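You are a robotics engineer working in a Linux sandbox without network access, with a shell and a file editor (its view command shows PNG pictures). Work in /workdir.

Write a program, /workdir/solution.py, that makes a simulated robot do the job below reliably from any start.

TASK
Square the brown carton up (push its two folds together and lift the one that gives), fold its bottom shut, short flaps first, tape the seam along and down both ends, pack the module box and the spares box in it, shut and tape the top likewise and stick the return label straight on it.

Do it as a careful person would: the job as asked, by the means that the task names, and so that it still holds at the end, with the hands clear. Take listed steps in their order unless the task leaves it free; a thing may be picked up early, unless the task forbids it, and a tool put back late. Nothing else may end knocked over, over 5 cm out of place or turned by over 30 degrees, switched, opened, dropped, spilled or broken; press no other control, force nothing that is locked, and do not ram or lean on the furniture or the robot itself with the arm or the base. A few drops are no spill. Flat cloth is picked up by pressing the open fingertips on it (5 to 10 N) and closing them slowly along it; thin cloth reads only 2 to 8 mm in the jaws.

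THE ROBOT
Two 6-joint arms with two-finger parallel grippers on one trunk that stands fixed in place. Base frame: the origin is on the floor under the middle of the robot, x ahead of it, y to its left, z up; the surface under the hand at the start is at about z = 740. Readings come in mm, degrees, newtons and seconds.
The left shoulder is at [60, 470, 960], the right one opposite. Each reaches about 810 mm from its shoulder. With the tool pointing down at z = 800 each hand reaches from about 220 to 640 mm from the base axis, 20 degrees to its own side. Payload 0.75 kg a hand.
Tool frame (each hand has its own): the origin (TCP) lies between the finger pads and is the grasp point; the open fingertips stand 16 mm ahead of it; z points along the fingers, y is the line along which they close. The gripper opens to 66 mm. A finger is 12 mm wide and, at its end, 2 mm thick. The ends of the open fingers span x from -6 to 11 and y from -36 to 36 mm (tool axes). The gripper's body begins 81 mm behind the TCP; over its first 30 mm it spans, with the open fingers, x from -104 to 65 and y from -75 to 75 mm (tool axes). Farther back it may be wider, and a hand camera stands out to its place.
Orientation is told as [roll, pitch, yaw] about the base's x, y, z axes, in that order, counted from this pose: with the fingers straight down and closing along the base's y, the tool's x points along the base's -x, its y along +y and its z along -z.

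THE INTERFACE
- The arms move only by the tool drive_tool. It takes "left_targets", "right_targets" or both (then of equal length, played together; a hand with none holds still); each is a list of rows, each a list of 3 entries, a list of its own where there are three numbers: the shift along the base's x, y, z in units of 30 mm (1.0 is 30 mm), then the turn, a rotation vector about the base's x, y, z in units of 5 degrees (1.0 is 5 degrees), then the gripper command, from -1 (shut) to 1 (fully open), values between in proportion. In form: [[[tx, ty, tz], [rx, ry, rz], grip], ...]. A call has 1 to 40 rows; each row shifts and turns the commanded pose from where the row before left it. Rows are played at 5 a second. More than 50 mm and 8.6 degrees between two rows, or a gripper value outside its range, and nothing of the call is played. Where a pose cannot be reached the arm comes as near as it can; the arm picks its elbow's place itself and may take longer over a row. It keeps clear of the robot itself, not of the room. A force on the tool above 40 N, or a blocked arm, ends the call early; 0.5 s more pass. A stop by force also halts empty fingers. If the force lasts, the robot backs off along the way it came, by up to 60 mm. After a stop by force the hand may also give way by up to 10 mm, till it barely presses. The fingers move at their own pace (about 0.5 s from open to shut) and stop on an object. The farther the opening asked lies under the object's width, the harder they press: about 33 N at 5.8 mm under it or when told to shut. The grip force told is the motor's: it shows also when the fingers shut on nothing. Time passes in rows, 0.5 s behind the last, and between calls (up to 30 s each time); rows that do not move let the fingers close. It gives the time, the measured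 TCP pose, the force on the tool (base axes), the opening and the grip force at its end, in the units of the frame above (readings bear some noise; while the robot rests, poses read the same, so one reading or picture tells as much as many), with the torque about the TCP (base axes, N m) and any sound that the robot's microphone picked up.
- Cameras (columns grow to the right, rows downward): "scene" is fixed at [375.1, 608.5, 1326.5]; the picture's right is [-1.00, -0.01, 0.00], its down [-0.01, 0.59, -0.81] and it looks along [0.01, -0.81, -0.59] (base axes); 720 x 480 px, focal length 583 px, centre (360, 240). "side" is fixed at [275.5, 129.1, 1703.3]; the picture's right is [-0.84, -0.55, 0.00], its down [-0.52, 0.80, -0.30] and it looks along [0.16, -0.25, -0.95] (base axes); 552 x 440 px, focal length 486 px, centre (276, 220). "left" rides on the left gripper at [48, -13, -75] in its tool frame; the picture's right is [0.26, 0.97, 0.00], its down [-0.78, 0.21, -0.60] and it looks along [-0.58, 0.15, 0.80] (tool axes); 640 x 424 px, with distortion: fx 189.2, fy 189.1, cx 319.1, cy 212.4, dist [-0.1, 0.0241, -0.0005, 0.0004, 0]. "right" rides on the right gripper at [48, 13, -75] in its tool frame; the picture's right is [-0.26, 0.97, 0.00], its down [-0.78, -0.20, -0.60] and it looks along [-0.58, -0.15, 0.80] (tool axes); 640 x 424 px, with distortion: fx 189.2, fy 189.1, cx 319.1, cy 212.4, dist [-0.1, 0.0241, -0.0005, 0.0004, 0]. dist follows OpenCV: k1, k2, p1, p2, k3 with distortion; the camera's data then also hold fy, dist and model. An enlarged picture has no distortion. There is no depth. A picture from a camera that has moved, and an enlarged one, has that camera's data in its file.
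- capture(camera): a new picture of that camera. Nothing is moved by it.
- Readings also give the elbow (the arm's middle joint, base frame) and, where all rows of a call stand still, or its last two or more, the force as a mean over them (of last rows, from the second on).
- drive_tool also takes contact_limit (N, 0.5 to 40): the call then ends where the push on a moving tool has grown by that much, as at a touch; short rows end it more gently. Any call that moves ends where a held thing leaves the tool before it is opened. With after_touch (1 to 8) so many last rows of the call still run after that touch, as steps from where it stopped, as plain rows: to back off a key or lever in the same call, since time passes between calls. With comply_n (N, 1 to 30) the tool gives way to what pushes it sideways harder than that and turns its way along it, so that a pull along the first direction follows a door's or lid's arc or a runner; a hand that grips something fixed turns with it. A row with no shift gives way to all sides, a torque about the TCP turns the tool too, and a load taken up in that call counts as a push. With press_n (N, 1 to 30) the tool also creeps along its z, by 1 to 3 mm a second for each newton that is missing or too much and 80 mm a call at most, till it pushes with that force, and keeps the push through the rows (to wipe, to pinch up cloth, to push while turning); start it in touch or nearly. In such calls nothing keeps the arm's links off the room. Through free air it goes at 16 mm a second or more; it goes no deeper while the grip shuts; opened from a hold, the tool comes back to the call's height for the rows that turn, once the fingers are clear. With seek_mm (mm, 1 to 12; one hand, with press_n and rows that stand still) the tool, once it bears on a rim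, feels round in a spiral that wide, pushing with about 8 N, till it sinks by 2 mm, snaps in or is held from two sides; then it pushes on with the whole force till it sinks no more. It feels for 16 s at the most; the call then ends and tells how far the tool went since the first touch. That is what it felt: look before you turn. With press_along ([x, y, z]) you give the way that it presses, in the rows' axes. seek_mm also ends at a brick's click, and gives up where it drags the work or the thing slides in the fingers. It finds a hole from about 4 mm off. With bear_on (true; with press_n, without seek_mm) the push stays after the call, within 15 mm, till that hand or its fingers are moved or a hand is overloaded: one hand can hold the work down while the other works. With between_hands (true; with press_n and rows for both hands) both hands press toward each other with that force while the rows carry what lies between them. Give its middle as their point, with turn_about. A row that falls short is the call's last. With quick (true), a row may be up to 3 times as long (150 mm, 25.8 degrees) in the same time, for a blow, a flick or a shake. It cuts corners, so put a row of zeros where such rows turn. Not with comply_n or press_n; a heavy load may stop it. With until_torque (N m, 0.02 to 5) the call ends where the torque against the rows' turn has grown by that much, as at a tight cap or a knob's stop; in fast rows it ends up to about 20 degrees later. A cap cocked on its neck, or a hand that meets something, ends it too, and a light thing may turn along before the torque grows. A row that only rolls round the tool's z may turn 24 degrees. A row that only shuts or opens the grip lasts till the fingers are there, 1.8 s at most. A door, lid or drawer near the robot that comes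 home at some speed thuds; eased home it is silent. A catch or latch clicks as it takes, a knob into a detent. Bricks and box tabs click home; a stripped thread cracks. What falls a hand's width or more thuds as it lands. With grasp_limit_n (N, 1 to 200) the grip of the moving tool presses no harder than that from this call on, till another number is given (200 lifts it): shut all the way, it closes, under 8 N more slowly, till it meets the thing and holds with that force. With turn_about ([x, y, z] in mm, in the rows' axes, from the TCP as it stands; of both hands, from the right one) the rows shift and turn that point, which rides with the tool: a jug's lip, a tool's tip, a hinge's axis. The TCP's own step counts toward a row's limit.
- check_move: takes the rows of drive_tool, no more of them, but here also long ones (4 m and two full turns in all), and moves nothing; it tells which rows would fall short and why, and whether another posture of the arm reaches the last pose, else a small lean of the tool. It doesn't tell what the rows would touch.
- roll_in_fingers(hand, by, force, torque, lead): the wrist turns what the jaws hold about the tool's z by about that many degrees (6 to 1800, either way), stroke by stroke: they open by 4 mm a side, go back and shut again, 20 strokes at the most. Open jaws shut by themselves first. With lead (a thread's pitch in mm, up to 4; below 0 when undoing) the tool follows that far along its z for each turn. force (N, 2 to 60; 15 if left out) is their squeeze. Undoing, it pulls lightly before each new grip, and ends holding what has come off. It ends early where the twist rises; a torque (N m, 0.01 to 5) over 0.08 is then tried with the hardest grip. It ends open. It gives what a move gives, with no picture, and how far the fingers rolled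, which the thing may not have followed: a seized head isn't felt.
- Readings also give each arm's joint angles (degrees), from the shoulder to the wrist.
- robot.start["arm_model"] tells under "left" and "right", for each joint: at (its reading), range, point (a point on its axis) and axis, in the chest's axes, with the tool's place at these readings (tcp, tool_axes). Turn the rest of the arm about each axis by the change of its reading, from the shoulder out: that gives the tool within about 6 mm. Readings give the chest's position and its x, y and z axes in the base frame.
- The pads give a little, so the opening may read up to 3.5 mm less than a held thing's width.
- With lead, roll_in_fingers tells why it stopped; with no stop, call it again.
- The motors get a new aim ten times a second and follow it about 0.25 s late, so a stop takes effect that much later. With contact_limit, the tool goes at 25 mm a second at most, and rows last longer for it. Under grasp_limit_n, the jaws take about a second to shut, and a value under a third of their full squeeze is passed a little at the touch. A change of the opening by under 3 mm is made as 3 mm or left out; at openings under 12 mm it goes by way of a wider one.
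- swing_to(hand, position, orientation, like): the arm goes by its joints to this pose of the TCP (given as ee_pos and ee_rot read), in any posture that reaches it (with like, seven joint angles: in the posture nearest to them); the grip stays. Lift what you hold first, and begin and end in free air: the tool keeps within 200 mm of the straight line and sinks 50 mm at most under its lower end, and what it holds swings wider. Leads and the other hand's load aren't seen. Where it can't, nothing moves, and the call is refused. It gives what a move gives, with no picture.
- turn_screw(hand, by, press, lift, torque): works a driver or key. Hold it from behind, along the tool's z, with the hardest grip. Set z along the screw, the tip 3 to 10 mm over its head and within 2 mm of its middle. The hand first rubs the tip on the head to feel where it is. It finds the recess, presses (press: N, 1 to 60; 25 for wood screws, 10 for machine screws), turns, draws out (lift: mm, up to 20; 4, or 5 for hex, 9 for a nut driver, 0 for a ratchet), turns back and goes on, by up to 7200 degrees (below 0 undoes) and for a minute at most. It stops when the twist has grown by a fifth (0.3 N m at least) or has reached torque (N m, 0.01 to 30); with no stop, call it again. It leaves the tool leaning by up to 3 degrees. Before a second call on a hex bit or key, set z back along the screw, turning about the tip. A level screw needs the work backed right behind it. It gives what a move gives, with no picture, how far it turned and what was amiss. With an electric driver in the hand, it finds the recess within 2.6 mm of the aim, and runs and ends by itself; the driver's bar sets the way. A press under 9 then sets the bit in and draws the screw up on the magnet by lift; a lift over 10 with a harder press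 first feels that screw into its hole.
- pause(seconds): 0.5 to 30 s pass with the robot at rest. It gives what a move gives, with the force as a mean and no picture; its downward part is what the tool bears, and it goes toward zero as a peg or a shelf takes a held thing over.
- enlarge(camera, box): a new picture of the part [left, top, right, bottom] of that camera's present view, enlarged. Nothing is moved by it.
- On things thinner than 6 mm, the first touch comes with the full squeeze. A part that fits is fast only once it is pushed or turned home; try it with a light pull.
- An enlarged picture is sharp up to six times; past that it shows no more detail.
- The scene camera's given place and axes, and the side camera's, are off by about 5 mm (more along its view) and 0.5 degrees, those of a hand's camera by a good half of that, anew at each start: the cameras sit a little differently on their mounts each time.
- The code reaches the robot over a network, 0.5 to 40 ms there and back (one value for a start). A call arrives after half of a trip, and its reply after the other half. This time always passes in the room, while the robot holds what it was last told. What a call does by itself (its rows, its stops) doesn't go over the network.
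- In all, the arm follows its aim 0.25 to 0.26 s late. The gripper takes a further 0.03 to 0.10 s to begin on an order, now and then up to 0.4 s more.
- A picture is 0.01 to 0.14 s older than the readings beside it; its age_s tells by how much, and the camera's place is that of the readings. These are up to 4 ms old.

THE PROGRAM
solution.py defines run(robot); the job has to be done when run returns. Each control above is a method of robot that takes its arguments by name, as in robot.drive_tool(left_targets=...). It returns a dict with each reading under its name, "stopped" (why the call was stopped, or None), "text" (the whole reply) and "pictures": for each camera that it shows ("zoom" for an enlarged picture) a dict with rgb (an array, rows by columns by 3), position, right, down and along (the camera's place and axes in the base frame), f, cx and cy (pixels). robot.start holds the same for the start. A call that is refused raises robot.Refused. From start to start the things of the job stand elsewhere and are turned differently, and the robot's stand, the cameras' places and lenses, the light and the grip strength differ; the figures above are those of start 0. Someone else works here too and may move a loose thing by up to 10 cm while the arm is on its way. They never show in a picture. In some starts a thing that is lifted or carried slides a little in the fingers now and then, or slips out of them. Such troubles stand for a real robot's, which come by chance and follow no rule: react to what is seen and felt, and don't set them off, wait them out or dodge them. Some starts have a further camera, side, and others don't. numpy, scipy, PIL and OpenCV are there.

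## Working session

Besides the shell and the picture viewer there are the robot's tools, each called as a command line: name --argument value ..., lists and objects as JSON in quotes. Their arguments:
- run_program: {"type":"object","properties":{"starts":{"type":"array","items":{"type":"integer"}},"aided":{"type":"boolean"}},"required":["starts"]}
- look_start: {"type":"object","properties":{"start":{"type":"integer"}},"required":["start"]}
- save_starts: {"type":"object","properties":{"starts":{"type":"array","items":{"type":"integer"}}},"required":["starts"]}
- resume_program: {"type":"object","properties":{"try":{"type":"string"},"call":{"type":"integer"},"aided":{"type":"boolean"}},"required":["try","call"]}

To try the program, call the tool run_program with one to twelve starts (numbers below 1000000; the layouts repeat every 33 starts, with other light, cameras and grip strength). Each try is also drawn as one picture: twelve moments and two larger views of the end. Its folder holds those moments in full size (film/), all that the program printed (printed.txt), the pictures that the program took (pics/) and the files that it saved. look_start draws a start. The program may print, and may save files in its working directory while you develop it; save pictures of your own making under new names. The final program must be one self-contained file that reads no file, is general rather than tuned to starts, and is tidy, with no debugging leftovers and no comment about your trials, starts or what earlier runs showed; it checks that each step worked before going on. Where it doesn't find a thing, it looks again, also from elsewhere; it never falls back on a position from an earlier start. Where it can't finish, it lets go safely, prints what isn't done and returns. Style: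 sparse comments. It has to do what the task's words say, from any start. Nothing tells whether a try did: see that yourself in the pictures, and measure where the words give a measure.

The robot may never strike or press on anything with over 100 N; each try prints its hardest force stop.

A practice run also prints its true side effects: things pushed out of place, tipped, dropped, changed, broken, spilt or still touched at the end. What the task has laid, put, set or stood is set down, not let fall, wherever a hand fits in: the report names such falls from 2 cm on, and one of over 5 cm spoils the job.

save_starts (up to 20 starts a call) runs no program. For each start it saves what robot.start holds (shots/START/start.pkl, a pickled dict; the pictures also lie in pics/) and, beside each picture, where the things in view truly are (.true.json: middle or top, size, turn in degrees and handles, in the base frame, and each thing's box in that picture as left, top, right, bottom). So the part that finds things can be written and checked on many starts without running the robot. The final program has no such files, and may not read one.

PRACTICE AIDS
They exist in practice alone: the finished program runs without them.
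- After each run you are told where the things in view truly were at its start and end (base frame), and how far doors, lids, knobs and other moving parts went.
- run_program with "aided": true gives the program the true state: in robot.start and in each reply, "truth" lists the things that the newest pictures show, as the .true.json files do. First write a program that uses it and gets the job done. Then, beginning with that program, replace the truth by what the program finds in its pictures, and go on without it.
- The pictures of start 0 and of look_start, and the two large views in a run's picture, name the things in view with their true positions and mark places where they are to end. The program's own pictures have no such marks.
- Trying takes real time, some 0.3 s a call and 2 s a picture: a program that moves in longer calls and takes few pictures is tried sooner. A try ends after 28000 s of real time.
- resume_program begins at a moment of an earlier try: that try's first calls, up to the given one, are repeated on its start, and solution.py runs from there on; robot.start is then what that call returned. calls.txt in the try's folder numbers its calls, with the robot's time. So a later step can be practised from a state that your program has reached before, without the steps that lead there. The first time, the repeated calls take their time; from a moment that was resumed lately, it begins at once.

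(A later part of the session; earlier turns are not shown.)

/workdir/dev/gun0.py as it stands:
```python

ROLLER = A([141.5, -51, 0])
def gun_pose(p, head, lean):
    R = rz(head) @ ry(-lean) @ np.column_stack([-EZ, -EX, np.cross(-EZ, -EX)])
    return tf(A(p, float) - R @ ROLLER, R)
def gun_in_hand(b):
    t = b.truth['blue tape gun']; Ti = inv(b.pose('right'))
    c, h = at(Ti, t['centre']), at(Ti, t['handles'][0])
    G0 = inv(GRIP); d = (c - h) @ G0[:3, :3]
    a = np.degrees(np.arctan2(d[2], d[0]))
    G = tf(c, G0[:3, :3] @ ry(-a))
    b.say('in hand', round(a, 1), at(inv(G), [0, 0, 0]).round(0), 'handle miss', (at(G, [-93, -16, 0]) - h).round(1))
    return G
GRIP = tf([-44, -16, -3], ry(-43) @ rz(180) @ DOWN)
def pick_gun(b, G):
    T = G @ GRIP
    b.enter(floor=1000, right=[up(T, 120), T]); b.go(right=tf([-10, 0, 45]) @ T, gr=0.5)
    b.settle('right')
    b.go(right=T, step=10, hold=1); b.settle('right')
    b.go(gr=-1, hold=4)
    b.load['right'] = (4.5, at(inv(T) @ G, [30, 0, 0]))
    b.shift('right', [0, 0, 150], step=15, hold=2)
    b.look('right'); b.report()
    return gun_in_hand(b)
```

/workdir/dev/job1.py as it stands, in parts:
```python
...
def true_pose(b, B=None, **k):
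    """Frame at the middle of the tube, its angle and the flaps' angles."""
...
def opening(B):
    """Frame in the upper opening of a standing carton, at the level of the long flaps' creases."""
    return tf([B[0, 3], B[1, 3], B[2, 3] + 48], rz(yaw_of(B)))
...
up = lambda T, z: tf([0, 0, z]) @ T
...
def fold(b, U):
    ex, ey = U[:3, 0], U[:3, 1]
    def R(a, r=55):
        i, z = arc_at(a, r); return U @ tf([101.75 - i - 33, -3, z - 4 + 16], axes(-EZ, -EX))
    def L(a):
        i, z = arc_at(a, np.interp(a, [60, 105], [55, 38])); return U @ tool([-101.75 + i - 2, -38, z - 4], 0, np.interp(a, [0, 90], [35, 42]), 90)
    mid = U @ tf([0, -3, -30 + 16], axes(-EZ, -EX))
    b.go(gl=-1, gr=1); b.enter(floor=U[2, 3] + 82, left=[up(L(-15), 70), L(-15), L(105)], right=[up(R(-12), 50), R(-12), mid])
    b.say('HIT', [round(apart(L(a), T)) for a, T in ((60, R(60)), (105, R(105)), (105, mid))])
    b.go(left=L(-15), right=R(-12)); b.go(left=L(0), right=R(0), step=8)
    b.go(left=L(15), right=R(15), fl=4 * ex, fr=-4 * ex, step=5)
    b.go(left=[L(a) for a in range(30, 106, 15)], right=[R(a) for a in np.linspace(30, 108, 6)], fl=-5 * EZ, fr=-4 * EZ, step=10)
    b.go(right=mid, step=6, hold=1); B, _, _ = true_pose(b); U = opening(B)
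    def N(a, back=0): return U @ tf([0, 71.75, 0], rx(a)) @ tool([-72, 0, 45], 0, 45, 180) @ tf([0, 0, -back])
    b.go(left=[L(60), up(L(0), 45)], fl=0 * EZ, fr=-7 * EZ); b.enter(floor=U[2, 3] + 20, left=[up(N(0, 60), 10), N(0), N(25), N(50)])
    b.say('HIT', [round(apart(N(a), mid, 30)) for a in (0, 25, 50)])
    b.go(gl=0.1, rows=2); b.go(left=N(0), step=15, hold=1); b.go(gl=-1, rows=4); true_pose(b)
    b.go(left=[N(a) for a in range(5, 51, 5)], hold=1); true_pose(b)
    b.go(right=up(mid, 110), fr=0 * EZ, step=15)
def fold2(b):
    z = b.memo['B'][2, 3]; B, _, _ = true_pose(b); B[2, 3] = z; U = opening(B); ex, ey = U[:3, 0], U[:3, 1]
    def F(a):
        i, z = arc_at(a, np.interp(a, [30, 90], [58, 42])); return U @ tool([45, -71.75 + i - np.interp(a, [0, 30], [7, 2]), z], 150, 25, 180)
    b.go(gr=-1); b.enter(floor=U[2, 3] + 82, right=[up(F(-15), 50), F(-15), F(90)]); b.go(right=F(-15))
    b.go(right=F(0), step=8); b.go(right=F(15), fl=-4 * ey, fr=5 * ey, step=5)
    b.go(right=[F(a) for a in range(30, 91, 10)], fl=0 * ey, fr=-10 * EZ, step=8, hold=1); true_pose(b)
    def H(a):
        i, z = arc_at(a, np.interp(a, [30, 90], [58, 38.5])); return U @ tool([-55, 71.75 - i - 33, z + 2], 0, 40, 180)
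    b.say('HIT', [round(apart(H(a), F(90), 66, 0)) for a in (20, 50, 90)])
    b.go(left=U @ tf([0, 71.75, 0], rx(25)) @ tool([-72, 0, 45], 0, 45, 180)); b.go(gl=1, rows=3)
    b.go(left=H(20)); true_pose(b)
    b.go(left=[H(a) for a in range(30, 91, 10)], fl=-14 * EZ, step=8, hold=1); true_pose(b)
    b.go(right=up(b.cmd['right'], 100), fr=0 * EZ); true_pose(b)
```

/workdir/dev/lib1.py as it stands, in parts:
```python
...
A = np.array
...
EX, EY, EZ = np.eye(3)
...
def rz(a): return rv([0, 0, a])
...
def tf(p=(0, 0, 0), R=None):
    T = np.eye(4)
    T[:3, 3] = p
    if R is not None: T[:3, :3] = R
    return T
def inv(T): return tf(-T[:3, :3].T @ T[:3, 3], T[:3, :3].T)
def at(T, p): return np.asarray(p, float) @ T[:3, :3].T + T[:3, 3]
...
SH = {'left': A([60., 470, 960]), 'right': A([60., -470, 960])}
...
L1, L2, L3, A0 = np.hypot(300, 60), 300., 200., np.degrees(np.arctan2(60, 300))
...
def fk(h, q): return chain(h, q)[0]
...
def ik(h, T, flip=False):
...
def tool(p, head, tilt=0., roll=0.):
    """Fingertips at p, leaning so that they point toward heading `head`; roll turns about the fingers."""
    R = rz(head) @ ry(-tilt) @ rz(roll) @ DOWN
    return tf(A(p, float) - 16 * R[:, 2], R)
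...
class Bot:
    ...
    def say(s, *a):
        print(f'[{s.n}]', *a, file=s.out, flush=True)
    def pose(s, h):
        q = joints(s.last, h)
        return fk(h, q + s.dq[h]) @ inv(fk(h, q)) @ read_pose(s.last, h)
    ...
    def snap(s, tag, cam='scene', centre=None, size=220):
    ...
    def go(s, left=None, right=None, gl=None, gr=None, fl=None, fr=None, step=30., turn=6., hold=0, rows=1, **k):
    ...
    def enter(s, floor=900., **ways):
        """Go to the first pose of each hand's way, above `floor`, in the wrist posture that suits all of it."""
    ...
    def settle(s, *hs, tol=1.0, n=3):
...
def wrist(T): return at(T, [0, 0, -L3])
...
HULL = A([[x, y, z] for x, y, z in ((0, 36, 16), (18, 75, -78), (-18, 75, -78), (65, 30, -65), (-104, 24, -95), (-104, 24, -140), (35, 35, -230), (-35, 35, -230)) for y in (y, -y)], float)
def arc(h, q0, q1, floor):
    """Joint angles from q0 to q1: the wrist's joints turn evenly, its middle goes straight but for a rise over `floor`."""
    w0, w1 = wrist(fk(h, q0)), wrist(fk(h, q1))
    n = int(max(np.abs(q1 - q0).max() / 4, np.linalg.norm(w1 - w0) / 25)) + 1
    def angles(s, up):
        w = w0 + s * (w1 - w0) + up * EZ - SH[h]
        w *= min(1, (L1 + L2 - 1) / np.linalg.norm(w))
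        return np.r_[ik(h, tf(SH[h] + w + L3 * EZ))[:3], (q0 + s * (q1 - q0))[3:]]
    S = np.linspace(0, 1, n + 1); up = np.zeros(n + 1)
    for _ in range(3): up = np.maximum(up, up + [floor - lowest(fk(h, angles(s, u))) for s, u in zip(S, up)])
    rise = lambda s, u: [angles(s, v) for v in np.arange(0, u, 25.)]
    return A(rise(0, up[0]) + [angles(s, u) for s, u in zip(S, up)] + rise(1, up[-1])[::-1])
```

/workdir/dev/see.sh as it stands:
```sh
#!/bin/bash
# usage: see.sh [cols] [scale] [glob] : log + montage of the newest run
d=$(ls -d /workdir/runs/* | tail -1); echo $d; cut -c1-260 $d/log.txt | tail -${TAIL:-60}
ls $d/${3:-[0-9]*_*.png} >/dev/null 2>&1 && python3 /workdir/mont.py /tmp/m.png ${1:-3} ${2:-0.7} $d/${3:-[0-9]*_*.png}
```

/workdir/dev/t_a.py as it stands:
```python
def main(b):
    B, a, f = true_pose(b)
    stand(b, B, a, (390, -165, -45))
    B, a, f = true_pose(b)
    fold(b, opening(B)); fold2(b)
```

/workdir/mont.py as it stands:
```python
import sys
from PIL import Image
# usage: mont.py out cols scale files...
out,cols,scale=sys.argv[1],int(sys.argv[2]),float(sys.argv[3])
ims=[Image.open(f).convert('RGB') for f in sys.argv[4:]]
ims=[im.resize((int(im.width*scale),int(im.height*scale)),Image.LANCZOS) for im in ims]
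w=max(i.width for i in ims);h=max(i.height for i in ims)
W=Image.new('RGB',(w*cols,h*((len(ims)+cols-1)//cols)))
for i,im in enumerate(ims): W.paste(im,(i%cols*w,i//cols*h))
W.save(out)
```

resume_program --try "039_start28" --call 32 --aided true

```text
start 28: the program crashed; ended at 50 s after 2 calls; force stops 0; side effects: none; picture: runs/063_start28/film.png
truly, at the start (base frame, mm): brown carton middle [359.0, -160.0, 742.0], turned -90.0 degrees; module box middle [288.0, 29.0, 755.0], turned 1.0 degrees; brown carton inside top [317.0, -160.0, 813.0], turned -90.0 degrees; spares box middle [296.0, 159.0, 756.0], turned -97.0 degrees; return label middle [446.0, 105.0, 815.0], turned -68.0 degrees; label feeder middle [477.0, 117.0, 777.0], turned -68.0 degrees; brown carton back wall middle [358.0, -300.0, 751.0], turned to 178.0 degrees (shut 90.0, open 0.0); brown carton left wall middle [359.0, -130.0, 748.0], turned to 2.0 degrees (shut 90.0, open 0.0); brown carton back bottom flap middle [274.0, -300.0, 751.0], turned to 0.0 degrees (shut 90.0, open 0.0); brown carton back top flap middle [442.0, -301.0, 751.0], turned to 0.0 degrees (shut 90.0, open 0.0); brown carton right wall middle [358.0, -330.0, 744.0], turned to 2.0 degrees (shut 90.0, open 0.0); brown carton front bottom flap middle [275.0, -160.0, 742.0], turned to 0.0 degrees (shut 90.0, open 0.0); brown carton left bottom flap middle [279.0, -130.0, 748.0], turned to 0.0 degrees (shut 90.0, open 0.0); power socket middle [325.0, 310.0, 749.0], turned 3.0 degrees; guide pin middle [390.0, 310.0, 753.0], turned -87.0 degrees; brown carton front top flap middle [443.0, -161.0, 742.0], turned to 0.0 degrees (shut 90.0, open 0.0)
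truly, at the end (base frame, mm): brown carton middle [362.0, -157.0, 742.0], turned -91.0 degrees; module box middle [283.0, 40.0, 755.0], turned 1.0 degrees; brown carton inside top [320.0, -156.0, 813.0], turned -91.0 degrees; spares box middle [296.0, 159.0, 756.0], turned -97.0 degrees; return label middle [446.0, 105.0, 815.0], turned -68.0 degrees; brown carton right bottom flap middle [280.0, -270.0, 812.0], turned to -0.0 degrees (shut 90.0, open 0.0); brown carton left wall middle [364.0, -68.0, 813.0], turned to 79.2 degrees (shut 90.0, open 0.0); label feeder middle [477.0, 117.0, 777.0], turned -68.0 degrees; brown carton left bottom flap middle [284.0, -67.0, 813.0], turned to 0.0 degrees (shut 90.0, open 0.0); brown carton left top flap middle [444.0, -70.0, 813.0], turned to 0.0 degrees (shut 90.0, open 0.0); brown carton back bottom flap middle [278.0, -181.0, 883.0], turned to 0.0 degrees (shut 90.0, open 0.0); brown carton right wall middle [360.0, -272.0, 812.0], turned to 79.2 degrees (shut 90.0, open 0.0); brown carton back wall middle [362.0, -183.0, 883.0], turned to 100.8 degrees (shut 90.0, open 0.0); brown carton back top flap middle [445.0, -185.0, 883.0], turned to 0.0 degrees (shut 90.0, open 0.0); guide pin middle [390.0, 310.0, 753.0], turned -87.0 degrees; power socket middle [325.0, 310.0, 749.0], turned 3.0 degrees
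truly, parts that move: brown carton back wall turns from 90 (shut) to 0 (open) degrees: 178 at the start, 45 to 178 on the way, 100.8 at the end; brown carton left wall turns from 90 (shut) to 0 (open) degrees: 2 at the start, 2 to 135 on the way, 79.2 at the end; brown carton back bottom flap turns from 90 (shut) to 0 (open) degrees: 0 at the start, 0 to 0 on the way, 0 at the end; brown carton back top flap turns from 90 (shut) to 0 (open) degrees: 0 at the start, 0 to 0 on the way, 0 at the end; brown carton right wall turns from 90 (shut) to 0 (open) degrees: 2 at the start, 2 to 135 on the way, 79.2 at the end; brown carton front bottom flap turns from 90 (shut) to 0 (open) degrees: 0 at the start, 0 to 0 on the way, 0 at the end; brown carton left bottom flap turns from 90 (shut) to 0 (open) degrees: 0 at the start, 0 to 0 on the way, 0 at the end; brown carton front top flap turns from 90 (shut) to 0 (open) degrees: 0 at the start, 0 to 0 on the way, 0 at the end
Traceback (most recent call last):
  File "solution.py", line 270, in run
    try: main(b)
         ~~~~^^^
  File "solution.py", line 517, in main
    stand(b, B, a, (390, -165, -45))
    ~~~~~^^^^^^^^^^^^^^^^^^^^^^^^^^^
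  File "solution.py", line 435, in stand
    b.enter(right=way, floor=890); b.go(right=way[1], gr=1, step=15); b.settle('right'); b.go(right=way[2:4], step=12, hold=1)
    ~~~~~~~^^^^^^^^^^^^^^^^^^^^^^
  File "solution.py", line 252, in enter
    s.go(**rest)
    ~~~~^^^^^^^^
  File "solution.py", line 207, in go
    if min((q - LIM[:, 0]).min(), (LIM[:, 1] - q).min()) < 1 or np.abs(q - s.q[h]).max() > 35: raise ValueError(f'LIMIT {h} {tip(T).round()} {s.q[h].round()} {q.round()}')
                                                                                               ^^^^^^^^^^^^^^^^^^^^^^^^^^^^^^^^^^^^^^^^^^^^^^^^^^^^^^^^^^^^^^^^^^^^^^^^^^^^
ValueError: LIMIT right [ 224. -382.  915.] [ 16. -23. 146.   9.  78.  -8.] [ 78. -11. 147. -42.  81.  27.]
```

```bash
cd /workdir/dev; TAIL=70 ./see.sh 4 0.6 | cut -c1-170
```

```text
/workdir/runs/063_start28
[33] TRUE C[ 362 -157  742] y-91 t0 bb=0 bt=0 lb=0 lt=0 lw=79 rb=-0 rt=-0 rw=79
[33] B [ 362. -170.  812.] X [-0.02 -1.   -0.  ] Y [ 1.   -0.02 -0.  ] 79.2 res 0.7
[33] swing right 32 [ 97.   6. 131. -72.  82.  47.]
[34] r [ 157 -408 896] e[-63 -17 -18] 79d F[ 7 2 -2] w0.0 right hand out of reach, approached as far as the arm can: row 12 (row 12: the arm would meet the robot's body; 
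```

View /tmp/m.png

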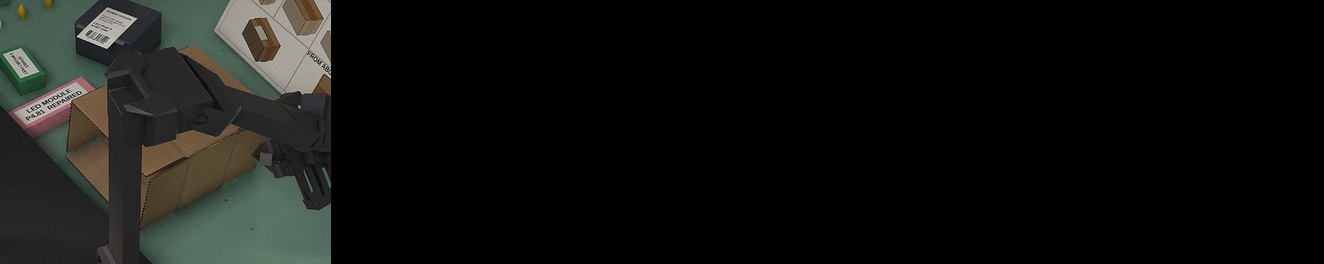

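```bash
cd /workdir/dev; python3 - <<'E'
s=open('lib1.py').read()
s=s[:s.index('def arc(h, q0')]
s+='''def arc(h, q0, q1, floor):
    """Joint angles from q0 to q1: the wrist swings round the shoulder, clear of it and with the hand above `floor`."""
    polar = lambda w: A([np.hypot(w[0], w[1]), w[2]])
    w0, w1 = (polar(wrist(fk(h, q)) - SH[h]) for q in (q0, q1))
    n = int(max(np.abs(q1 - q0).max() / 4, np.linalg.norm(w1 - w0) / 25)) + 1
    def angles(s, more):
        w = w0 + s * (w1 - w0) + more
        w *= min(1, (L1 + L2 - 1) / np.linalg.norm(w))
        q = q0 + s * (q1 - q0)
        q[1:3] = ik(h, tf(SH[h] + [w[0], 0, w[1] + L3]))[1:3]
        return q
    def lack(q):
        P = at(fk(h, q), HULL)
        return np.maximum([150 - np.linalg.norm((P - SH[h])[:, :2], axis=1).min(), floor - P[:, 2].min()], 0)
    S = np.linspace(0, 1, n + 1); more = np.zeros((n + 1, 2))
    for _ in range(3): more += [lack(angles(s, m)) for s, m in zip(S, more)]
    rise = lambda s, m: [angles(s, m * k) for k in np.arange(0, 1, 25 / max(np.linalg.norm(m), 25))]
    return A(rise(0, more[0]) + [angles(s, m) for s, m in zip(S, more)] + rise(1, more[-1])[::-1])
'''
open('lib1.py','w').write(s)
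E
sed -i 's/^    stand(b, B/    b.go(left=tool([330, 200, 980], -60, 20, 0))\n    stand(b, B/' t_a.py
./build.sh lib1.py state.py geo.py job1.py gun0.py t_a.py; python3 dry.py 039_start28 32 | head -3
```

```text
[34] swing right 32 [ 97.   6. 131. -72.  82.  47.]
[47] swing left 30 [56. 25. 75. 25. 53. 45.]
[47] swing right 40 [ 36.   4. 102.   0.  75.  37.]
```

resume_program --try "039_start28" --call 32 --aided true

```text
start 28: the program ran to its end; ended at 146 s after 51 calls; force stops 0; side effects: rc carton back bottom is still touched; rc carton front bottom is still touched; picture: runs/064_start28/film.png
truly, at the start (base frame, mm): brown carton middle [359.0, -160.0, 742.0], turned -90.0 degrees; module box middle [288.0, 29.0, 755.0], turned 1.0 degrees; brown carton inside top [317.0, -160.0, 813.0], turned -90.0 degrees; spares box middle [296.0, 159.0, 756.0], turned -97.0 degrees; return label middle [446.0, 105.0, 815.0], turned -68.0 degrees; label feeder middle [477.0, 117.0, 777.0], turned -68.0 degrees; brown carton back wall middle [358.0, -300.0, 751.0], turned to 178.0 degrees (shut 90.0, open 0.0); brown carton left wall middle [359.0, -130.0, 748.0], turned to 2.0 degrees (shut 90.0, open 0.0); brown carton back bottom flap middle [274.0, -300.0, 751.0], turned to 0.0 degrees (shut 90.0, open 0.0); brown carton back top flap middle [442.0, -301.0, 751.0], turned to 0.0 degrees (shut 90.0, open 0.0); brown carton right wall middle [358.0, -330.0, 744.0], turned to 2.0 degrees (shut 90.0, open 0.0); brown carton front bottom flap middle [275.0, -160.0, 742.0], turned to 0.0 degrees (shut 90.0, open 0.0); brown carton left bottom flap middle [279.0, -130.0, 748.0], turned to 0.0 degrees (shut 90.0, open 0.0); power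 socket middle [325.0, 310.0, 749.0], turned 3.0 degrees; guide pin middle [390.0, 310.0, 753.0], turned -87.0 degrees; brown carton front top flap middle [443.0, -161.0, 742.0], turned to 0.0 degrees (shut 90.0, open 0.0)
truly, at the end (base frame, mm): brown carton middle [356.0, -219.0, 859.0], turned -36.0 degrees; module box middle [283.0, 40.0, 755.0], turned 1.0 degrees; brown carton inside top [398.0, -162.0, 901.0], turned -36.0 degrees; spares box middle [296.0, 159.0, 756.0], turned -97.0 degrees; return label middle [446.0, 105.0, 815.0], turned -68.0 degrees; brown carton left bottom flap middle [346.0, -124.0, 903.0], turned to 90.0 degrees (shut 90.0, open 0.0); brown carton left wall middle [317.0, -102.0, 859.0], turned to 88.8 degrees (shut 90.0, open 0.0); brown carton back bottom flap middle [422.0, -134.0, 908.0], turned to 88.1 degrees (shut 90.0, open 0.0); brown carton front bottom flap middle [377.0, -191.0, 907.0], turned to 90.3 degrees (shut 90.0, open 0.0); brown carton back wall middle [443.0, -105.0, 859.0], turned to 91.2 degrees (shut 90.0, open 0.0); brown carton right bottom flap middle [453.0, -201.0, 903.0], turned to 90.0 degrees (shut 90.0, open 0.0); brown carton left top flap middle [317.0, -102.0, 779.0], turned to 0.0 degrees (shut 90.0, open 0.0); brown carton back top flap middle [443.0, -105.0, 775.0], turned to -0.4 degrees (shut 90.0, open 0.0); brown carton right wall middle [482.0, -223.0, 859.0], turned to 88.8 degrees (shut 90.0, open 0.0); brown carton front top flap middle [358.0, -217.0, 775.0], turned to 5.7 degrees (shut 90.0, open 0.0); brown carton right top flap middle [481.0, -223.0, 779.0], turned to -0.0 degrees (shut 90.0, open 0.0)
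truly, parts that move: brown carton back wall turns from 90 (shut) to 0 (open) degrees: 178 at the start, 89.7 to 178 on the way, 91.2 at the end; brown carton left wall turns from 90 (shut) to 0 (open) degrees: 2 at the start, 2 to 90.3 on the way, 88.8 at the end; brown carton back bottom flap turns from 90 (shut) to 0 (open) degrees: 0 at the start, -0.4 to 88.1 on the way, 88.1 at the end; brown carton back top flap turns from 90 (shut) to 0 (open) degrees: 0 at the start, -0.4 to 1.1 on the way, -0.4 at the end; brown carton right wall turns from 90 (shut) to 0 (open) degrees: 2 at the start, 2 to 90.3 on the way, 88.8 at the end; brown carton front bottom flap turns from 90 (shut) to 0 (open) degrees: 0 at the start, -0.1 to 90.3 on the way, 90.3 at the end; brown carton left bottom flap turns from 90 (shut) to 0 (open) degrees: 0 at the start, 0 to 116.2 on the way, 90 at the end; brown carton front top flap turns from 90 (shut) to 0 (open) degrees: 0 at the start, 0 to 5.7 on the way, 5.7 at the end
```

```bash
cd /workdir/dev; TAIL=70 ./see.sh 4 0.6 | cut -c1-170
```

```text
/workdir/runs/064_start28
[33] B [ 362. -170.  812.] X [-0.02 -1.   -0.  ] Y [ 1.   -0.02 -0.  ] 79.2 res 0.7
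[34] l [330 199 980] e[ 0 -1 -0] 1d F[ 7 -6 0] w0.0
[34] swing right 32 [ 97.   6. 131. -72.  82.  47.]
[35] r [ 258 -241 941] e[-1 -0 0] 1d F[ 1 -0 2] w0.0
[36] r [ 228 -182 964] e[ 0 -2 -3] 1d F[ 2 -2 2] w0.0
[37] r [ 236 -181 904] e[-0 -1 0] 0d F[-1 2 3] w65.5
[38] r [ 236 -181 903] e[-0 -0 -1] 0d F[-1 3 3] w65.5
[39] r [ 236 -180 903] e[-0 1 -1] 0d F[ 1 -6 3] w65.5
[40] r [ 329 -181 882] e[-1 1 -1] 0d F[-2 -5 6] w65.5
[41] r [ 329 -181 884] e[-0 1 1] 0d F[-1 -5 5] w2.5
[42] TRUE C[ 362 -157  742] y-91 t0 bb=0 bt=0 fb=0 lb=0 lt=0 lw=79 rb=-0 rt=-0 rw=79
[42] B [ 362. -170.  812.] X [-0.02 -1.   -0.  ] Y [ 1.   -0.02 -0.  ] 79.2 res 0.5
[43] r [ 449 -124 909] e[0 0 2] 0d F[-12 -10 -3] w2.5
[44] TRUE C[ 332 -206  873] y-45 t89 bb=0 bt=0 fb=0 ft=1 lb=0 lt=0 lw=79 rb=-0 rt=-0 rw=79
[44] B [ 391. -166.  874.] X [ 0.7  -0.71  0.  ] Y [ 0.01  0.01 -1.  ] 79.3 res 0.5
[45] r [ 450 -124 894] e[1 1 2] 0d F[2 2 6] w2.5
[46] r [ 449 -124 893] e[0 0 1] 0d F[2 2 3] w23.5
[47] r [ 451 -123 1008] e[2 1 1] 0d F[-15 -12 -7] w23.5
[48] TRUE C[ 332 -206  859] y-45 t90 bb=0 bt=0 fb=0 lb=0 lw=79 rb=-0 rt=-0 rw=79
[48] B [ 392. -165.  859.] X [ 0.7  -0.71  0.  ] Y [ 0.  0. -1.] 79.3 res 0.3
[49] l [329 202 980] e[-1 2 0] 0d F[ 1 -2 -1] w0.0 | r [ 451 -123 1009] e[2 1 2] 0d F[-6 -5 -3] w66.0
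[49] swing left 27 [ 75.  31.  56. -19.  63. 124.]
[49] swing right 36 [ 32.  20.  70.   0.  90. -13.]
[50] l [ 291 -74 1018] e[-2 2 1] 0d F[-4 14 -4] w0.0 | r [ 449 -225 1001] e[ 1 2 -5] 0d F[10 8 2] w66.0
[51] l [ 278 -105 1025] e[-1 1 -0] 0d F[-4 16 -4] w0.0 | r [ 449 -226 1001] e[ 1 1 -5] 0d F[11 7 2] w66.0
[51] HIT [12, 17, 11]
[52] l [ 278 -105 956] e[-1 1 1] 0d F[ 1 -2 4] w0.0 | r [ 450 -226 957] e[2 1 1] 0d F[1 1 3] w66.0
[53] l [ 287 -115 959] e[-2 1 1] 0d F[-5 14 -2] w0.0 | r [ 443 -217 956] e[ 3 1 -2] 0d F[10 6 1] w66.0
[54] l [ 295 -128 960] e[-4 -1 3] 1d F[-6 16 0] w0.0 | r [ 430 -206 954] e[-0 3 -3] 0d F[15 7 2] w66.0
[55] l [ 319 -142 886] e[ 1  4 -11] 1d F[ 6 -18  1] w0.0 | r [ 399 -176 889] e[-1 2 0] 0d F[2 2 8] w66.0
[56] r [ 390 -169 875] e[ 1 -1 -2] 0d F[3 2 7] w66.0
[57] TRUE C[ 333 -214  859] y-43 t90 bb=0 bt=1 fb=0 ft=1 lb=116 lt=0 lw=89 rb=119 rt=-0 rw=89
[57] B [ 383. -163.  859.] X [ 0.73 -0.68  0.  ] Y [ 0. -0. -1.] 88.6 res 0.6
[58] l [ 278 -115 994] e[-1 2 -9] 1d F[ 2 -7 -3] w0.0 | r [ 388 -169 871] e[-2 -1 -6] 1d F[-3 -3 5] w66.0
[58] swing left 23 [  66.   17.   87.  -28.   37. -141.]
[59] l [319 -72 994] e[-0 -0 -8] 1d F[ 4 -13 -0] w0.0
[60] l [348 -32 997] e[-0 0 -7] 1d F[ 5 -14  0] w0.0
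[60] HIT [29, 18, 17]
[61] l [348 -32 997] e[-1 0 -7] 1d F[ 2 -7 -3] w36.0
[62] l [378 -60 952] e[-2 1 -0] 1d F[-4 9 1] w36.0
[63] l [378 -60 953] e[-2 0 1] 0d F[-6 11 0] w2.5
[64] TRUE C[ 330 -212  859] y-44 t90 bb=-0 bt=0 fb=0 ft=2 lb=104 lt=0 lw=88 rb=123 rt=-0 rw=88
[64] B [ 381. -162.  859.] X [ 0.72 -0.69  0.  ] Y [-0. -0. -1.] 87.8 res 0.6
[65] l [358 -85 939] e[2 1 3] 1d F[-3 15 2] w2.8
[66] TRUE C[ 332 -212  859] y-44 t90 bb=46 bt=1 fb=0 ft=0 lb=105 lt=0 lw=87 rb=123 rt=-0 rw=87
[66] B [ 384. -163.  859.] X [ 0.72 -0.69  0.  ] Y [ 0. -0. -1.] 87.1 res 0.8
[67] r [ 390 -167 981] e[ 1 1 -6] 1d F[ 1 0 -6] w66.0
[68] TRUE C[ 346 -212  862] y-42 t86 bb=42 bt=1 fb=-0 ft=4 lb=83 lt=0 lw=87 rb=95 rt=-0 rw=87
[68] B [ 396. -161.  866.] X [ 0.74 -0.67  0.03] Y [ 0.07  0.02 -1.  ] 87.2 res 0.6
[69] r [ 390 -166 982] e[ 1 1 -5] 0d F[ 5 6 -2] w0.0
[69] swing right 40 [ 20.  -1. 101.  25.  80.  88.]
[70] r [ 365 -262 1010] e[ 1 1 -2] 0d F[11 5 2] w0.0
[71] r [ 366 -263 962] e[ 2 1 -1] 1d F[ 1 -1 4] w0.0
[72] r [ 374 -253 962] e[ 0 -1 -3] 1d F[-10 -5 -4] w0.0
[73] r [ 393 -243 964] e[ 7 -4 -0] 1d F[-10 -10 -3] w0.0 | l [364 -83 939] e[8 3 3] 3d F[2 4 4] w2.8
[74] r [ 412 -216 911] e[ 4 -2 0] 1d F[ 6 1 14] w0.0 | l [359 -86 938] e[3 0 2] 2d F[-1 9 0] w2.8
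[75] TRUE C[ 356 -219  859] y-36 t90 bb=47 bt=-0 fb=90 ft=5 lb=90 lt=0 lw=90 rb=90 rt=-0 rw=90
[75] B [ 398. -161.  859.] X [ 0.81 -0.59 -0.  ] Y [ 0.  0. -1.] 90.3 res 0.7
[75] HIT [76, 78, 68]
[76] l [371 -78 948] e[-8 -4 0] 1d F[ 2 -14  2] w3.2
[77] l [371 -78 948] e[-8 -4 -0] 1d F[-1 3 -0] w66.0
[78] l [ 371 -107 967] e[1 0 2] 1d F[-6 14 -2] w66.0
[79] TRUE C[ 356 -219  859] y-36 t90 bb=25 bt=-0 fb=90 ft=6 lb=90 lt=0 lw=89 rb=90 rt=-0 rw=89
[79] B [ 400. -162.  859.] X [ 0.81 -0.59  0.  ] Y [ 0.  0. -1.] 88.7 res 0.8
[80] l [ 361 -118 910] e[ 5 6 -3] 2d F[ 6 -9 20] w65.8
[81] TRUE C[ 356 -219  859] y-36 t90 bb=88 bt=-0 fb=90 ft=6 lb=90 lt=0 lw=89 rb=90 rt=-0 rw=89
[81] B [ 400. -162.  859.] X [ 0.81 -0.59 -0.  ] Y [ 0.  0. -1.] 88.7 res 0.8
[82] r [ 409 -214 1005] e[ 1 1 -5] 1d F[ 1 0 -6] w0.0
[83] TRUE C[ 356 -219  859] y-36 t90 bb=88 bt=-0 fb=90 ft=6 lb=90 lt=0 lw=89 rb=90 rt=-0 rw=89
[83] B [ 399. -162.  859.] X [ 0.81 -0.59 -0.  ] Y [-0. -0. -1.] 88.8 res 0.7
```

View /tmp/m.png

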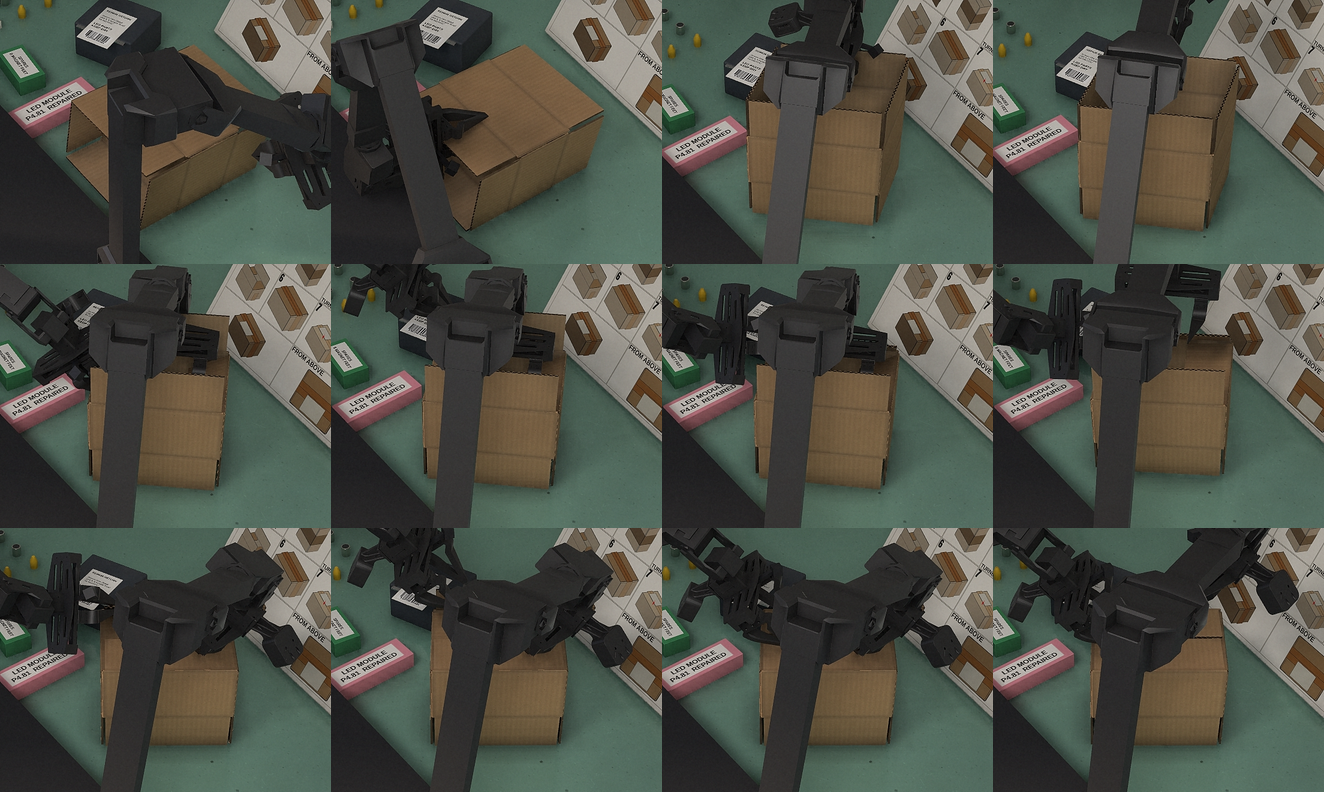

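```bash
cd /workdir/dev; grep -n "def main" -A22 ../runs/058_start28/solution.py | cut -c1-220; grep -n "def main" -A22 ../runs/060_start28/solution.py | cut -c1-220; grep "gun\|in hand" ../runs/058_start28/log.txt | cut -c1-200
```

```text
512:def main(b):
513-    B, _, _ = true_pose(b); U = opening(B); ex = U[:3, 0]
514-    b.go(right=tf([0, -150, 30]) @ b.cmd['right'])
515-    try: H = b.memo['H'] = pick_gun(b, tf([513, -564, 769], rz(6)))
516-    except KeyError: H = inv(GRIP)
517-    T = lambda X, z, lean: U @ gun_pose([X, 0, z], 180, lean) @ inv(H)
518-    def see():
519-        b.snap('s', 'scene', centre=at(U, [100, 0, -20]), size=110); b.look('left', 'l')
520-        b.say('roller', at(inv(U) @ b.pose('right') @ H, ROLLER).round(1), [n for n in b.now if 'carton' not in n])
521-    b.enter(floor=950, right=[T(170, 20, 25), T(116, -55, 25), T(116, 14, 25), T(0, 14, 0)])
522-    b.go(right=T(135, -55, 25)); b.settle('right'); see()
523-    b.go(right=T(115, -55, 25), step=5, hold=1); see()
524-    b.go(fr=-6 * ex, fl=6 * ex - 14 * EZ, rows=4, hold=1); see()
525-    b.go(right=T(115, -25, 25), step=5, hold=1); see()
526-    b.go(right=T(115, 0, 25), step=5, hold=1); see()
512:def main(b):
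513-    B, _, _ = true_pose(b); U = opening(B); ex = U[:3, 0]; H = b.memo['H']
514-    T = lambda X, z, lean: U @ gun_pose([X, 0, z], 180, lean) @ inv(H)
515-    def see(X):
516-        b.snap('s', 'scene', centre=at(U, [X, 0, -10]), size=110); b.snap('s', 'side', centre=at(U, [X, 0, -10]), size=130)
517-        b.say('roller', at(inv(U) @ b.pose('right') @ H, ROLLER).round(1), [n for n in b.now if 'carton' not in n], b.last['right_moment'])
518-    b.go(right=[T(96, 10, 42), T(98, 16, 38), T(95, 16, 32)], step=4, hold=1); see(90)
519-    b.go(right=[T(85, 11, 25), T(70, 9, 10)], step=5, hold=1); see(70)
520-    b.go(right=T(20, 9, -15), step=8, hold=1); see(50)
[98] TRUE C[315 -92 859] y-91 t90 bb=90 blue tape gun[ 515 -562  914] y6.0 t8 bt=4 fb=85 ft=-0 lb=90 lw=89 rb=90 rt=-0 rw=89
[98] in hand -8.0 [-44. -17.  -6.] handle miss [ 0.3 -2.1  0.3]
[105] TRUE C[314 -92 859] y-91 t90 bb=90 blue tape gun[ 382 -337  958] y89.0 t90 bt=4 fb=86 ft=-0 lb=90 lw=89 rb=90 rt=-0 rw=89
[106] roller [135.6  -2.  -56.1] ['module box', 'spares box', 'return label', 'blue tape gun']
[108] TRUE C[314 -92 859] y-91 t90 bb=90 blue tape gun[ 382 -317  959] y88.0 t90 bt=4 fb=86 ft=-0 lb=90 lw=89 rb=90 rt=-0 rw=89
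[109] roller [115.9  -1.4 -55.4] ['module box', 'spares box', 'return label', 'blue tape gun']
[111] TRUE C[314 -92 859] y-91 t90 bb=90 blue tape gun[ 383 -312  960] y88.0 t91 bt=4 fb=86 ft=-0 lb=90 lw=89 rb=90 rt=-0 rw=89
[112] roller [111.5  -3.2 -54.6] ['module box', 'spares box', 'return label', 'blue tape gun']
[114] TRUE C[314 -92 859] y-91 t90 bb=90 blue tape gun[ 382 -312  989] y89.0 t91 bt=4 fb=86 ft=-0 lb=90 lw=89 rb=90 rt=-0 rw=89
[115] roller [111.6  -4.9 -26.8] ['module box', 'spares box', 'return label', 'blue tape gun']
[117] TRUE C[314 -92 859] y-91 t90 bb=90 blue tape gun[ 382 -311 1012] y89.0 t91 bt=4 fb=86 ft=-0 lb=90 lw=89 rb=90 rt=-0 rw=89
[118] roller [111.2  -4.3  -3. ] ['module box', 'spares box', 'return label', 'blue tape gun']
```

```bash
cd /workdir/dev; cat > t_g.py <<'E'
def main(b):
    B, _, _ = true_pose(b); U = opening(B); ex = U[:3, 0]
    b.go(right=tf([0, -120, 30]) @ b.cmd['right'])
    H = b.memo['H'] = pick_gun(b, tf([513, -564, 769], rz(6)))
    b.point['right'] = at(H, ROLLER)
    T = lambda X, z, lean: U @ gun_pose([X, 0, z], 180, lean) @ inv(H)
    def see(X, z=0):
        b.snap('s', 'scene', centre=at(U, [X, 0, z]), size=130)
        b.say('roller', at(inv(U) @ b.pose('right') @ H, ROLLER).round(1), b.last['right_moment'])
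    b.enter(floor=950, right=[T(165, 30, 35), T(116, -45, 35), T(116, 14, 30), T(0, 14, 0), T(-112, 14, -45), T(-116, -45, -55), T(-116, -45, -25)])
    b.go(right=T(132, -45, 35)); b.settle('right')
    b.go(right=T(115.5, -45, 35), step=5); b.go(fr=-6 * ex, fl=4 * ex - 14 * EZ, rows=4, hold=1); see(100)
    b.go(right=T(115.5, -2, 35), step=6); b.go(right=T(115.5, 19, 33), fr=-2 * ex, fl=-14 * EZ, step=4); see(100)
    b.go(right=T(92, 19, 30), fr=0 * ex, step=6); b.go(right=T(88, 15.5, 25), fr=-8 * EZ, rows=3); see(80)
    b.go(right=T(25, 15.5, 10), step=8, hold=1); see(30)
    S = lambda z: U @ tool([-70, 55, z], -50, 45, 180)
    b.go(left=up(b.cmd['left'], 30), fl=0 * EZ, step=10); b.go(left=S(35), gl=0); see(0)
    b.go(left=S(3.5), step=8); b.go(fl=-16 * EZ, rows=3, hold=1); see(0)
    b.go(right=[T(-50, 15.5, -20), T(-95, 15.5, -45)], step=8, hold=1); see(-80)
    b.go(right=[T(-112, 14, -50), T(-121, 3, -55), T(-120, -8, -55)], fr=0 * EZ, step=5); see(-100)
    b.go(right=T(-115.5, -10, -55), fr=5 * ex, fl=-4 * ex - 16 * EZ, rows=4, hold=1); see(-100)
    b.go(right=T(-115.5, -45, -55), step=5, hold=1); see(-100, -30)
    for l in (-45, -35, -25):
        b.go(right=T(-115.5, -45, l), turn=3, hold=1); see(-100, -30)
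E
python3 resume.py 064_start28 83; ./build.sh lib1.py state.py geo.py job1.py gun0.py t_g.py; sed -i "s/    t = b.truth\['blue tape gun'\]; Ti/    if 'blue tape gun' not in b.truth: return inv(GRIP)\n    t = b.truth['blue tape gun']; Ti/" gun0.py;  ./build.sh lib1.py state.py geo.py job1.py gun0.py t_g.py; python3 dry.py 064_start28 83
```

```text
[85] swing right 31 [-25.   7. 129.  77.  21.  80.]
[92] swing right 7 [ -3.  51.  23.  56.  95. -31.]
         ~~~~~~~~^^^
  File "<string>", line 270, in run
  File "<string>", line 538, in main
  File "<string>", line 207, in go
ValueError: LIMIT left [ 366. -101.  942.] [  63.   34.   70.   -4.   34. -173.] [  61.   33.   72.    5.   32. -186.]
```

```bash
cd /workdir/dev; python3 - <<'E'
s=open('job1.py').read()
s=s.replace("tool([-72, 0, 45], 0, 45, 180)","tool([-72, 0, 45], 0, 45, 0)").replace("z + 2], 0, 40, 180)","z + 2], 0, 40, 0)")
s=s.replace("b.go(left=[N(a) for a in range(5, 51, 5)], hold=1)","b.go(left=[N(a) for a in range(5, 51, 5)], fl=-7 * EZ, hold=1)")
s=s.replace("U @ tool([45, -71.75","U @ tool([0, -71.75").replace("fl=-4 * ey, fr=5 * ey","fl=-4 * ey - 7 * EZ, fr=5 * ey").replace("fl=0 * ey, fr=-10 * EZ","fl=-3 * EZ, fr=-10 * EZ")
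s=s.replace("0, 45, 0)); b.go(gl=1, rows=3)","0, 45, 0), fl=0 * EZ); b.go(gl=1, rows=3)")
open('job1.py','w').write(s)
s=open('t_g.py').read()
s=s.replace("def main(b):\n","def main(b):\n    B, a, f = true_pose(b); fold(b, opening(B)); fold2(b)\n").replace("T(165, 30, 35)","T(150, 0, 25)").replace("-50, 45, 180)","-50, 45, 0)")
open('t_g.py','w').write(s)
E
python3 resume.py 064_start28 48; ./build.sh lib1.py state.py geo.py job1.py gun0.py t_g.py; python3 dry.py 064_start28 48
```

```text
[50] swing left 27 [ 75.  31.  56. -19.  63. 124.]
[50] swing right 36 [ 32.  20.  70.   0.  90. -13.]
[52] HIT [12, 17, 11]
[59] swing left 24 [ 64.  18.  86. -23.  35.  33.]
[60] HIT [30, 19, 19]
[69] swing right 40 [ 27.  -6. 107.  25.  75.  97.]
[75] HIT [42, 48, 41]
[85] swing right 31 [-25.   7. 129.  77.  21.  80.]
[92] swing right 31 [ -3.  20.  78.  52.  69. -50.]
dry ok
```

resume_program --try "064_start28" --call 48 --aided true

```text
start 28: the program ran to its end; ended at 211 s after 85 calls; force stops 1, the hardest at 41 N; side effects: rc carton back bottom is still touched; rc gun is still touched; picture: runs/065_start28/film.png
truly, at the start (base frame, mm): brown carton middle [359.0, -160.0, 742.0], turned -90.0 degrees; module box middle [288.0, 29.0, 755.0], turned 1.0 degrees; brown carton inside top [317.0, -160.0, 813.0], turned -90.0 degrees; spares box middle [296.0, 159.0, 756.0], turned -97.0 degrees; return label middle [446.0, 105.0, 815.0], turned -68.0 degrees; label feeder middle [477.0, 117.0, 777.0], turned -68.0 degrees; brown carton back wall middle [358.0, -300.0, 751.0], turned to 178.0 degrees (shut 90.0, open 0.0); brown carton left wall middle [359.0, -130.0, 748.0], turned to 2.0 degrees (shut 90.0, open 0.0); brown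 carton back bottom flap middle [274.0, -300.0, 751.0], turned to 0.0 degrees (shut 90.0, open 0.0); brown carton back top flap middle [442.0, -301.0, 751.0], turned to 0.0 degrees (shut 90.0, open 0.0); brown carton right wall middle [358.0, -330.0, 744.0], turned to 2.0 degrees (shut 90.0, open 0.0); brown carton front bottom flap middle [275.0, -160.0, 742.0], turned to 0.0 degrees (shut 90.0, open 0.0); brown carton left bottom flap middle [279.0, -130.0, 748.0], turned to 0.0 degrees (shut 90.0, open 0.0); power socket middle [325.0, 310.0, 749.0], turned 3.0 degrees; guide pin middle [390.0, 310.0, 753.0], turned -87.0 degrees; brown carton front top flap middle [443.0, -161.0, 742.0], turned to 0.0 degrees (shut 90.0, open 0.0)
truly, at the end (base frame, mm): brown carton middle [246.0, -143.0, 859.0], turned -53.0 degrees; module box middle [281.0, 45.0, 755.0], turned 3.0 degrees; brown carton inside top [303.0, -100.0, 901.0], turned -53.0 degrees; spares box middle [296.0, 159.0, 756.0], turned -97.0 degrees; return label middle [446.0, 105.0, 815.0], turned -68.0 degrees; brown carton back bottom flap middle [335.0, -81.0, 907.0], turned to 90.2 degrees (shut 90.0, open 0.0); brown carton back wall middle [363.0, -60.0, 859.0], turned to 91.5 degrees (shut 90.0, open 0.0); blue tape gun middle [322.0, -94.0, 1051.0], turned -52.0 degrees; brown carton right bottom flap middle [345.0, -154.0, 903.0], turned to 89.9 degrees (shut 90.0, open 0.0); brown carton left bottom flap middle [264.0, -49.0, 903.0], turned to 89.9 degrees (shut 90.0, open 0.0); brown carton front bottom flap middle [274.0, -121.0, 907.0], turned to 89.9 degrees (shut 90.0, open 0.0); brown carton right wall middle [365.0, -183.0, 859.0], turned to 88.5 degrees (shut 90.0, open 0.0); brown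 carton back top flap middle [363.0, -60.0, 775.0], turned to -0.6 degrees (shut 90.0, open 0.0); brown carton left wall middle [244.0, -20.0, 859.0], turned to 88.5 degrees (shut 90.0, open 0.0); brown carton right top flap middle [365.0, -183.0, 779.0], turned to 0.0 degrees (shut 90.0, open 0.0); brown carton left top flap middle [244.0, -20.0, 779.0], turned to 0.8 degrees (shut 90.0, open 0.0)
truly, parts that move: brown carton back wall turns from 90 (shut) to 0 (open) degrees: 178 at the start, 89.8 to 178 on the way, 91.5 at the end; brown carton left wall turns from 90 (shut) to 0 (open) degrees: 2 at the start, 2 to 90.2 on the way, 88.5 at the end; brown carton back bottom flap turns from 90 (shut) to 0 (open) degrees: 0 at the start, -0.9 to 90.3 on the way, 90.2 at the end; brown carton back top flap turns from 90 (shut) to 0 (open) degrees: 0 at the start, -2.4 to 8.5 on the way, -0.6 at the end; brown carton right wall turns from 90 (shut) to 0 (open) degrees: 2 at the start, 2 to 90.2 on the way, 88.5 at the end; brown carton front bottom flap turns from 90 (shut) to 0 (open) degrees: 0 at the start, -0.1 to 90.3 on the way, 89.9 at the end; brown carton left bottom flap turns from 90 (shut) to 0 (open) degrees: 0 at the start, 0 to 116.3 on the way, 89.9 at the end; brown carton front top flap turns from 90 (shut) to 0 (open) degrees: 0 at the start, -4.2 to 3.4 on the way, 1.2 at the end
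```

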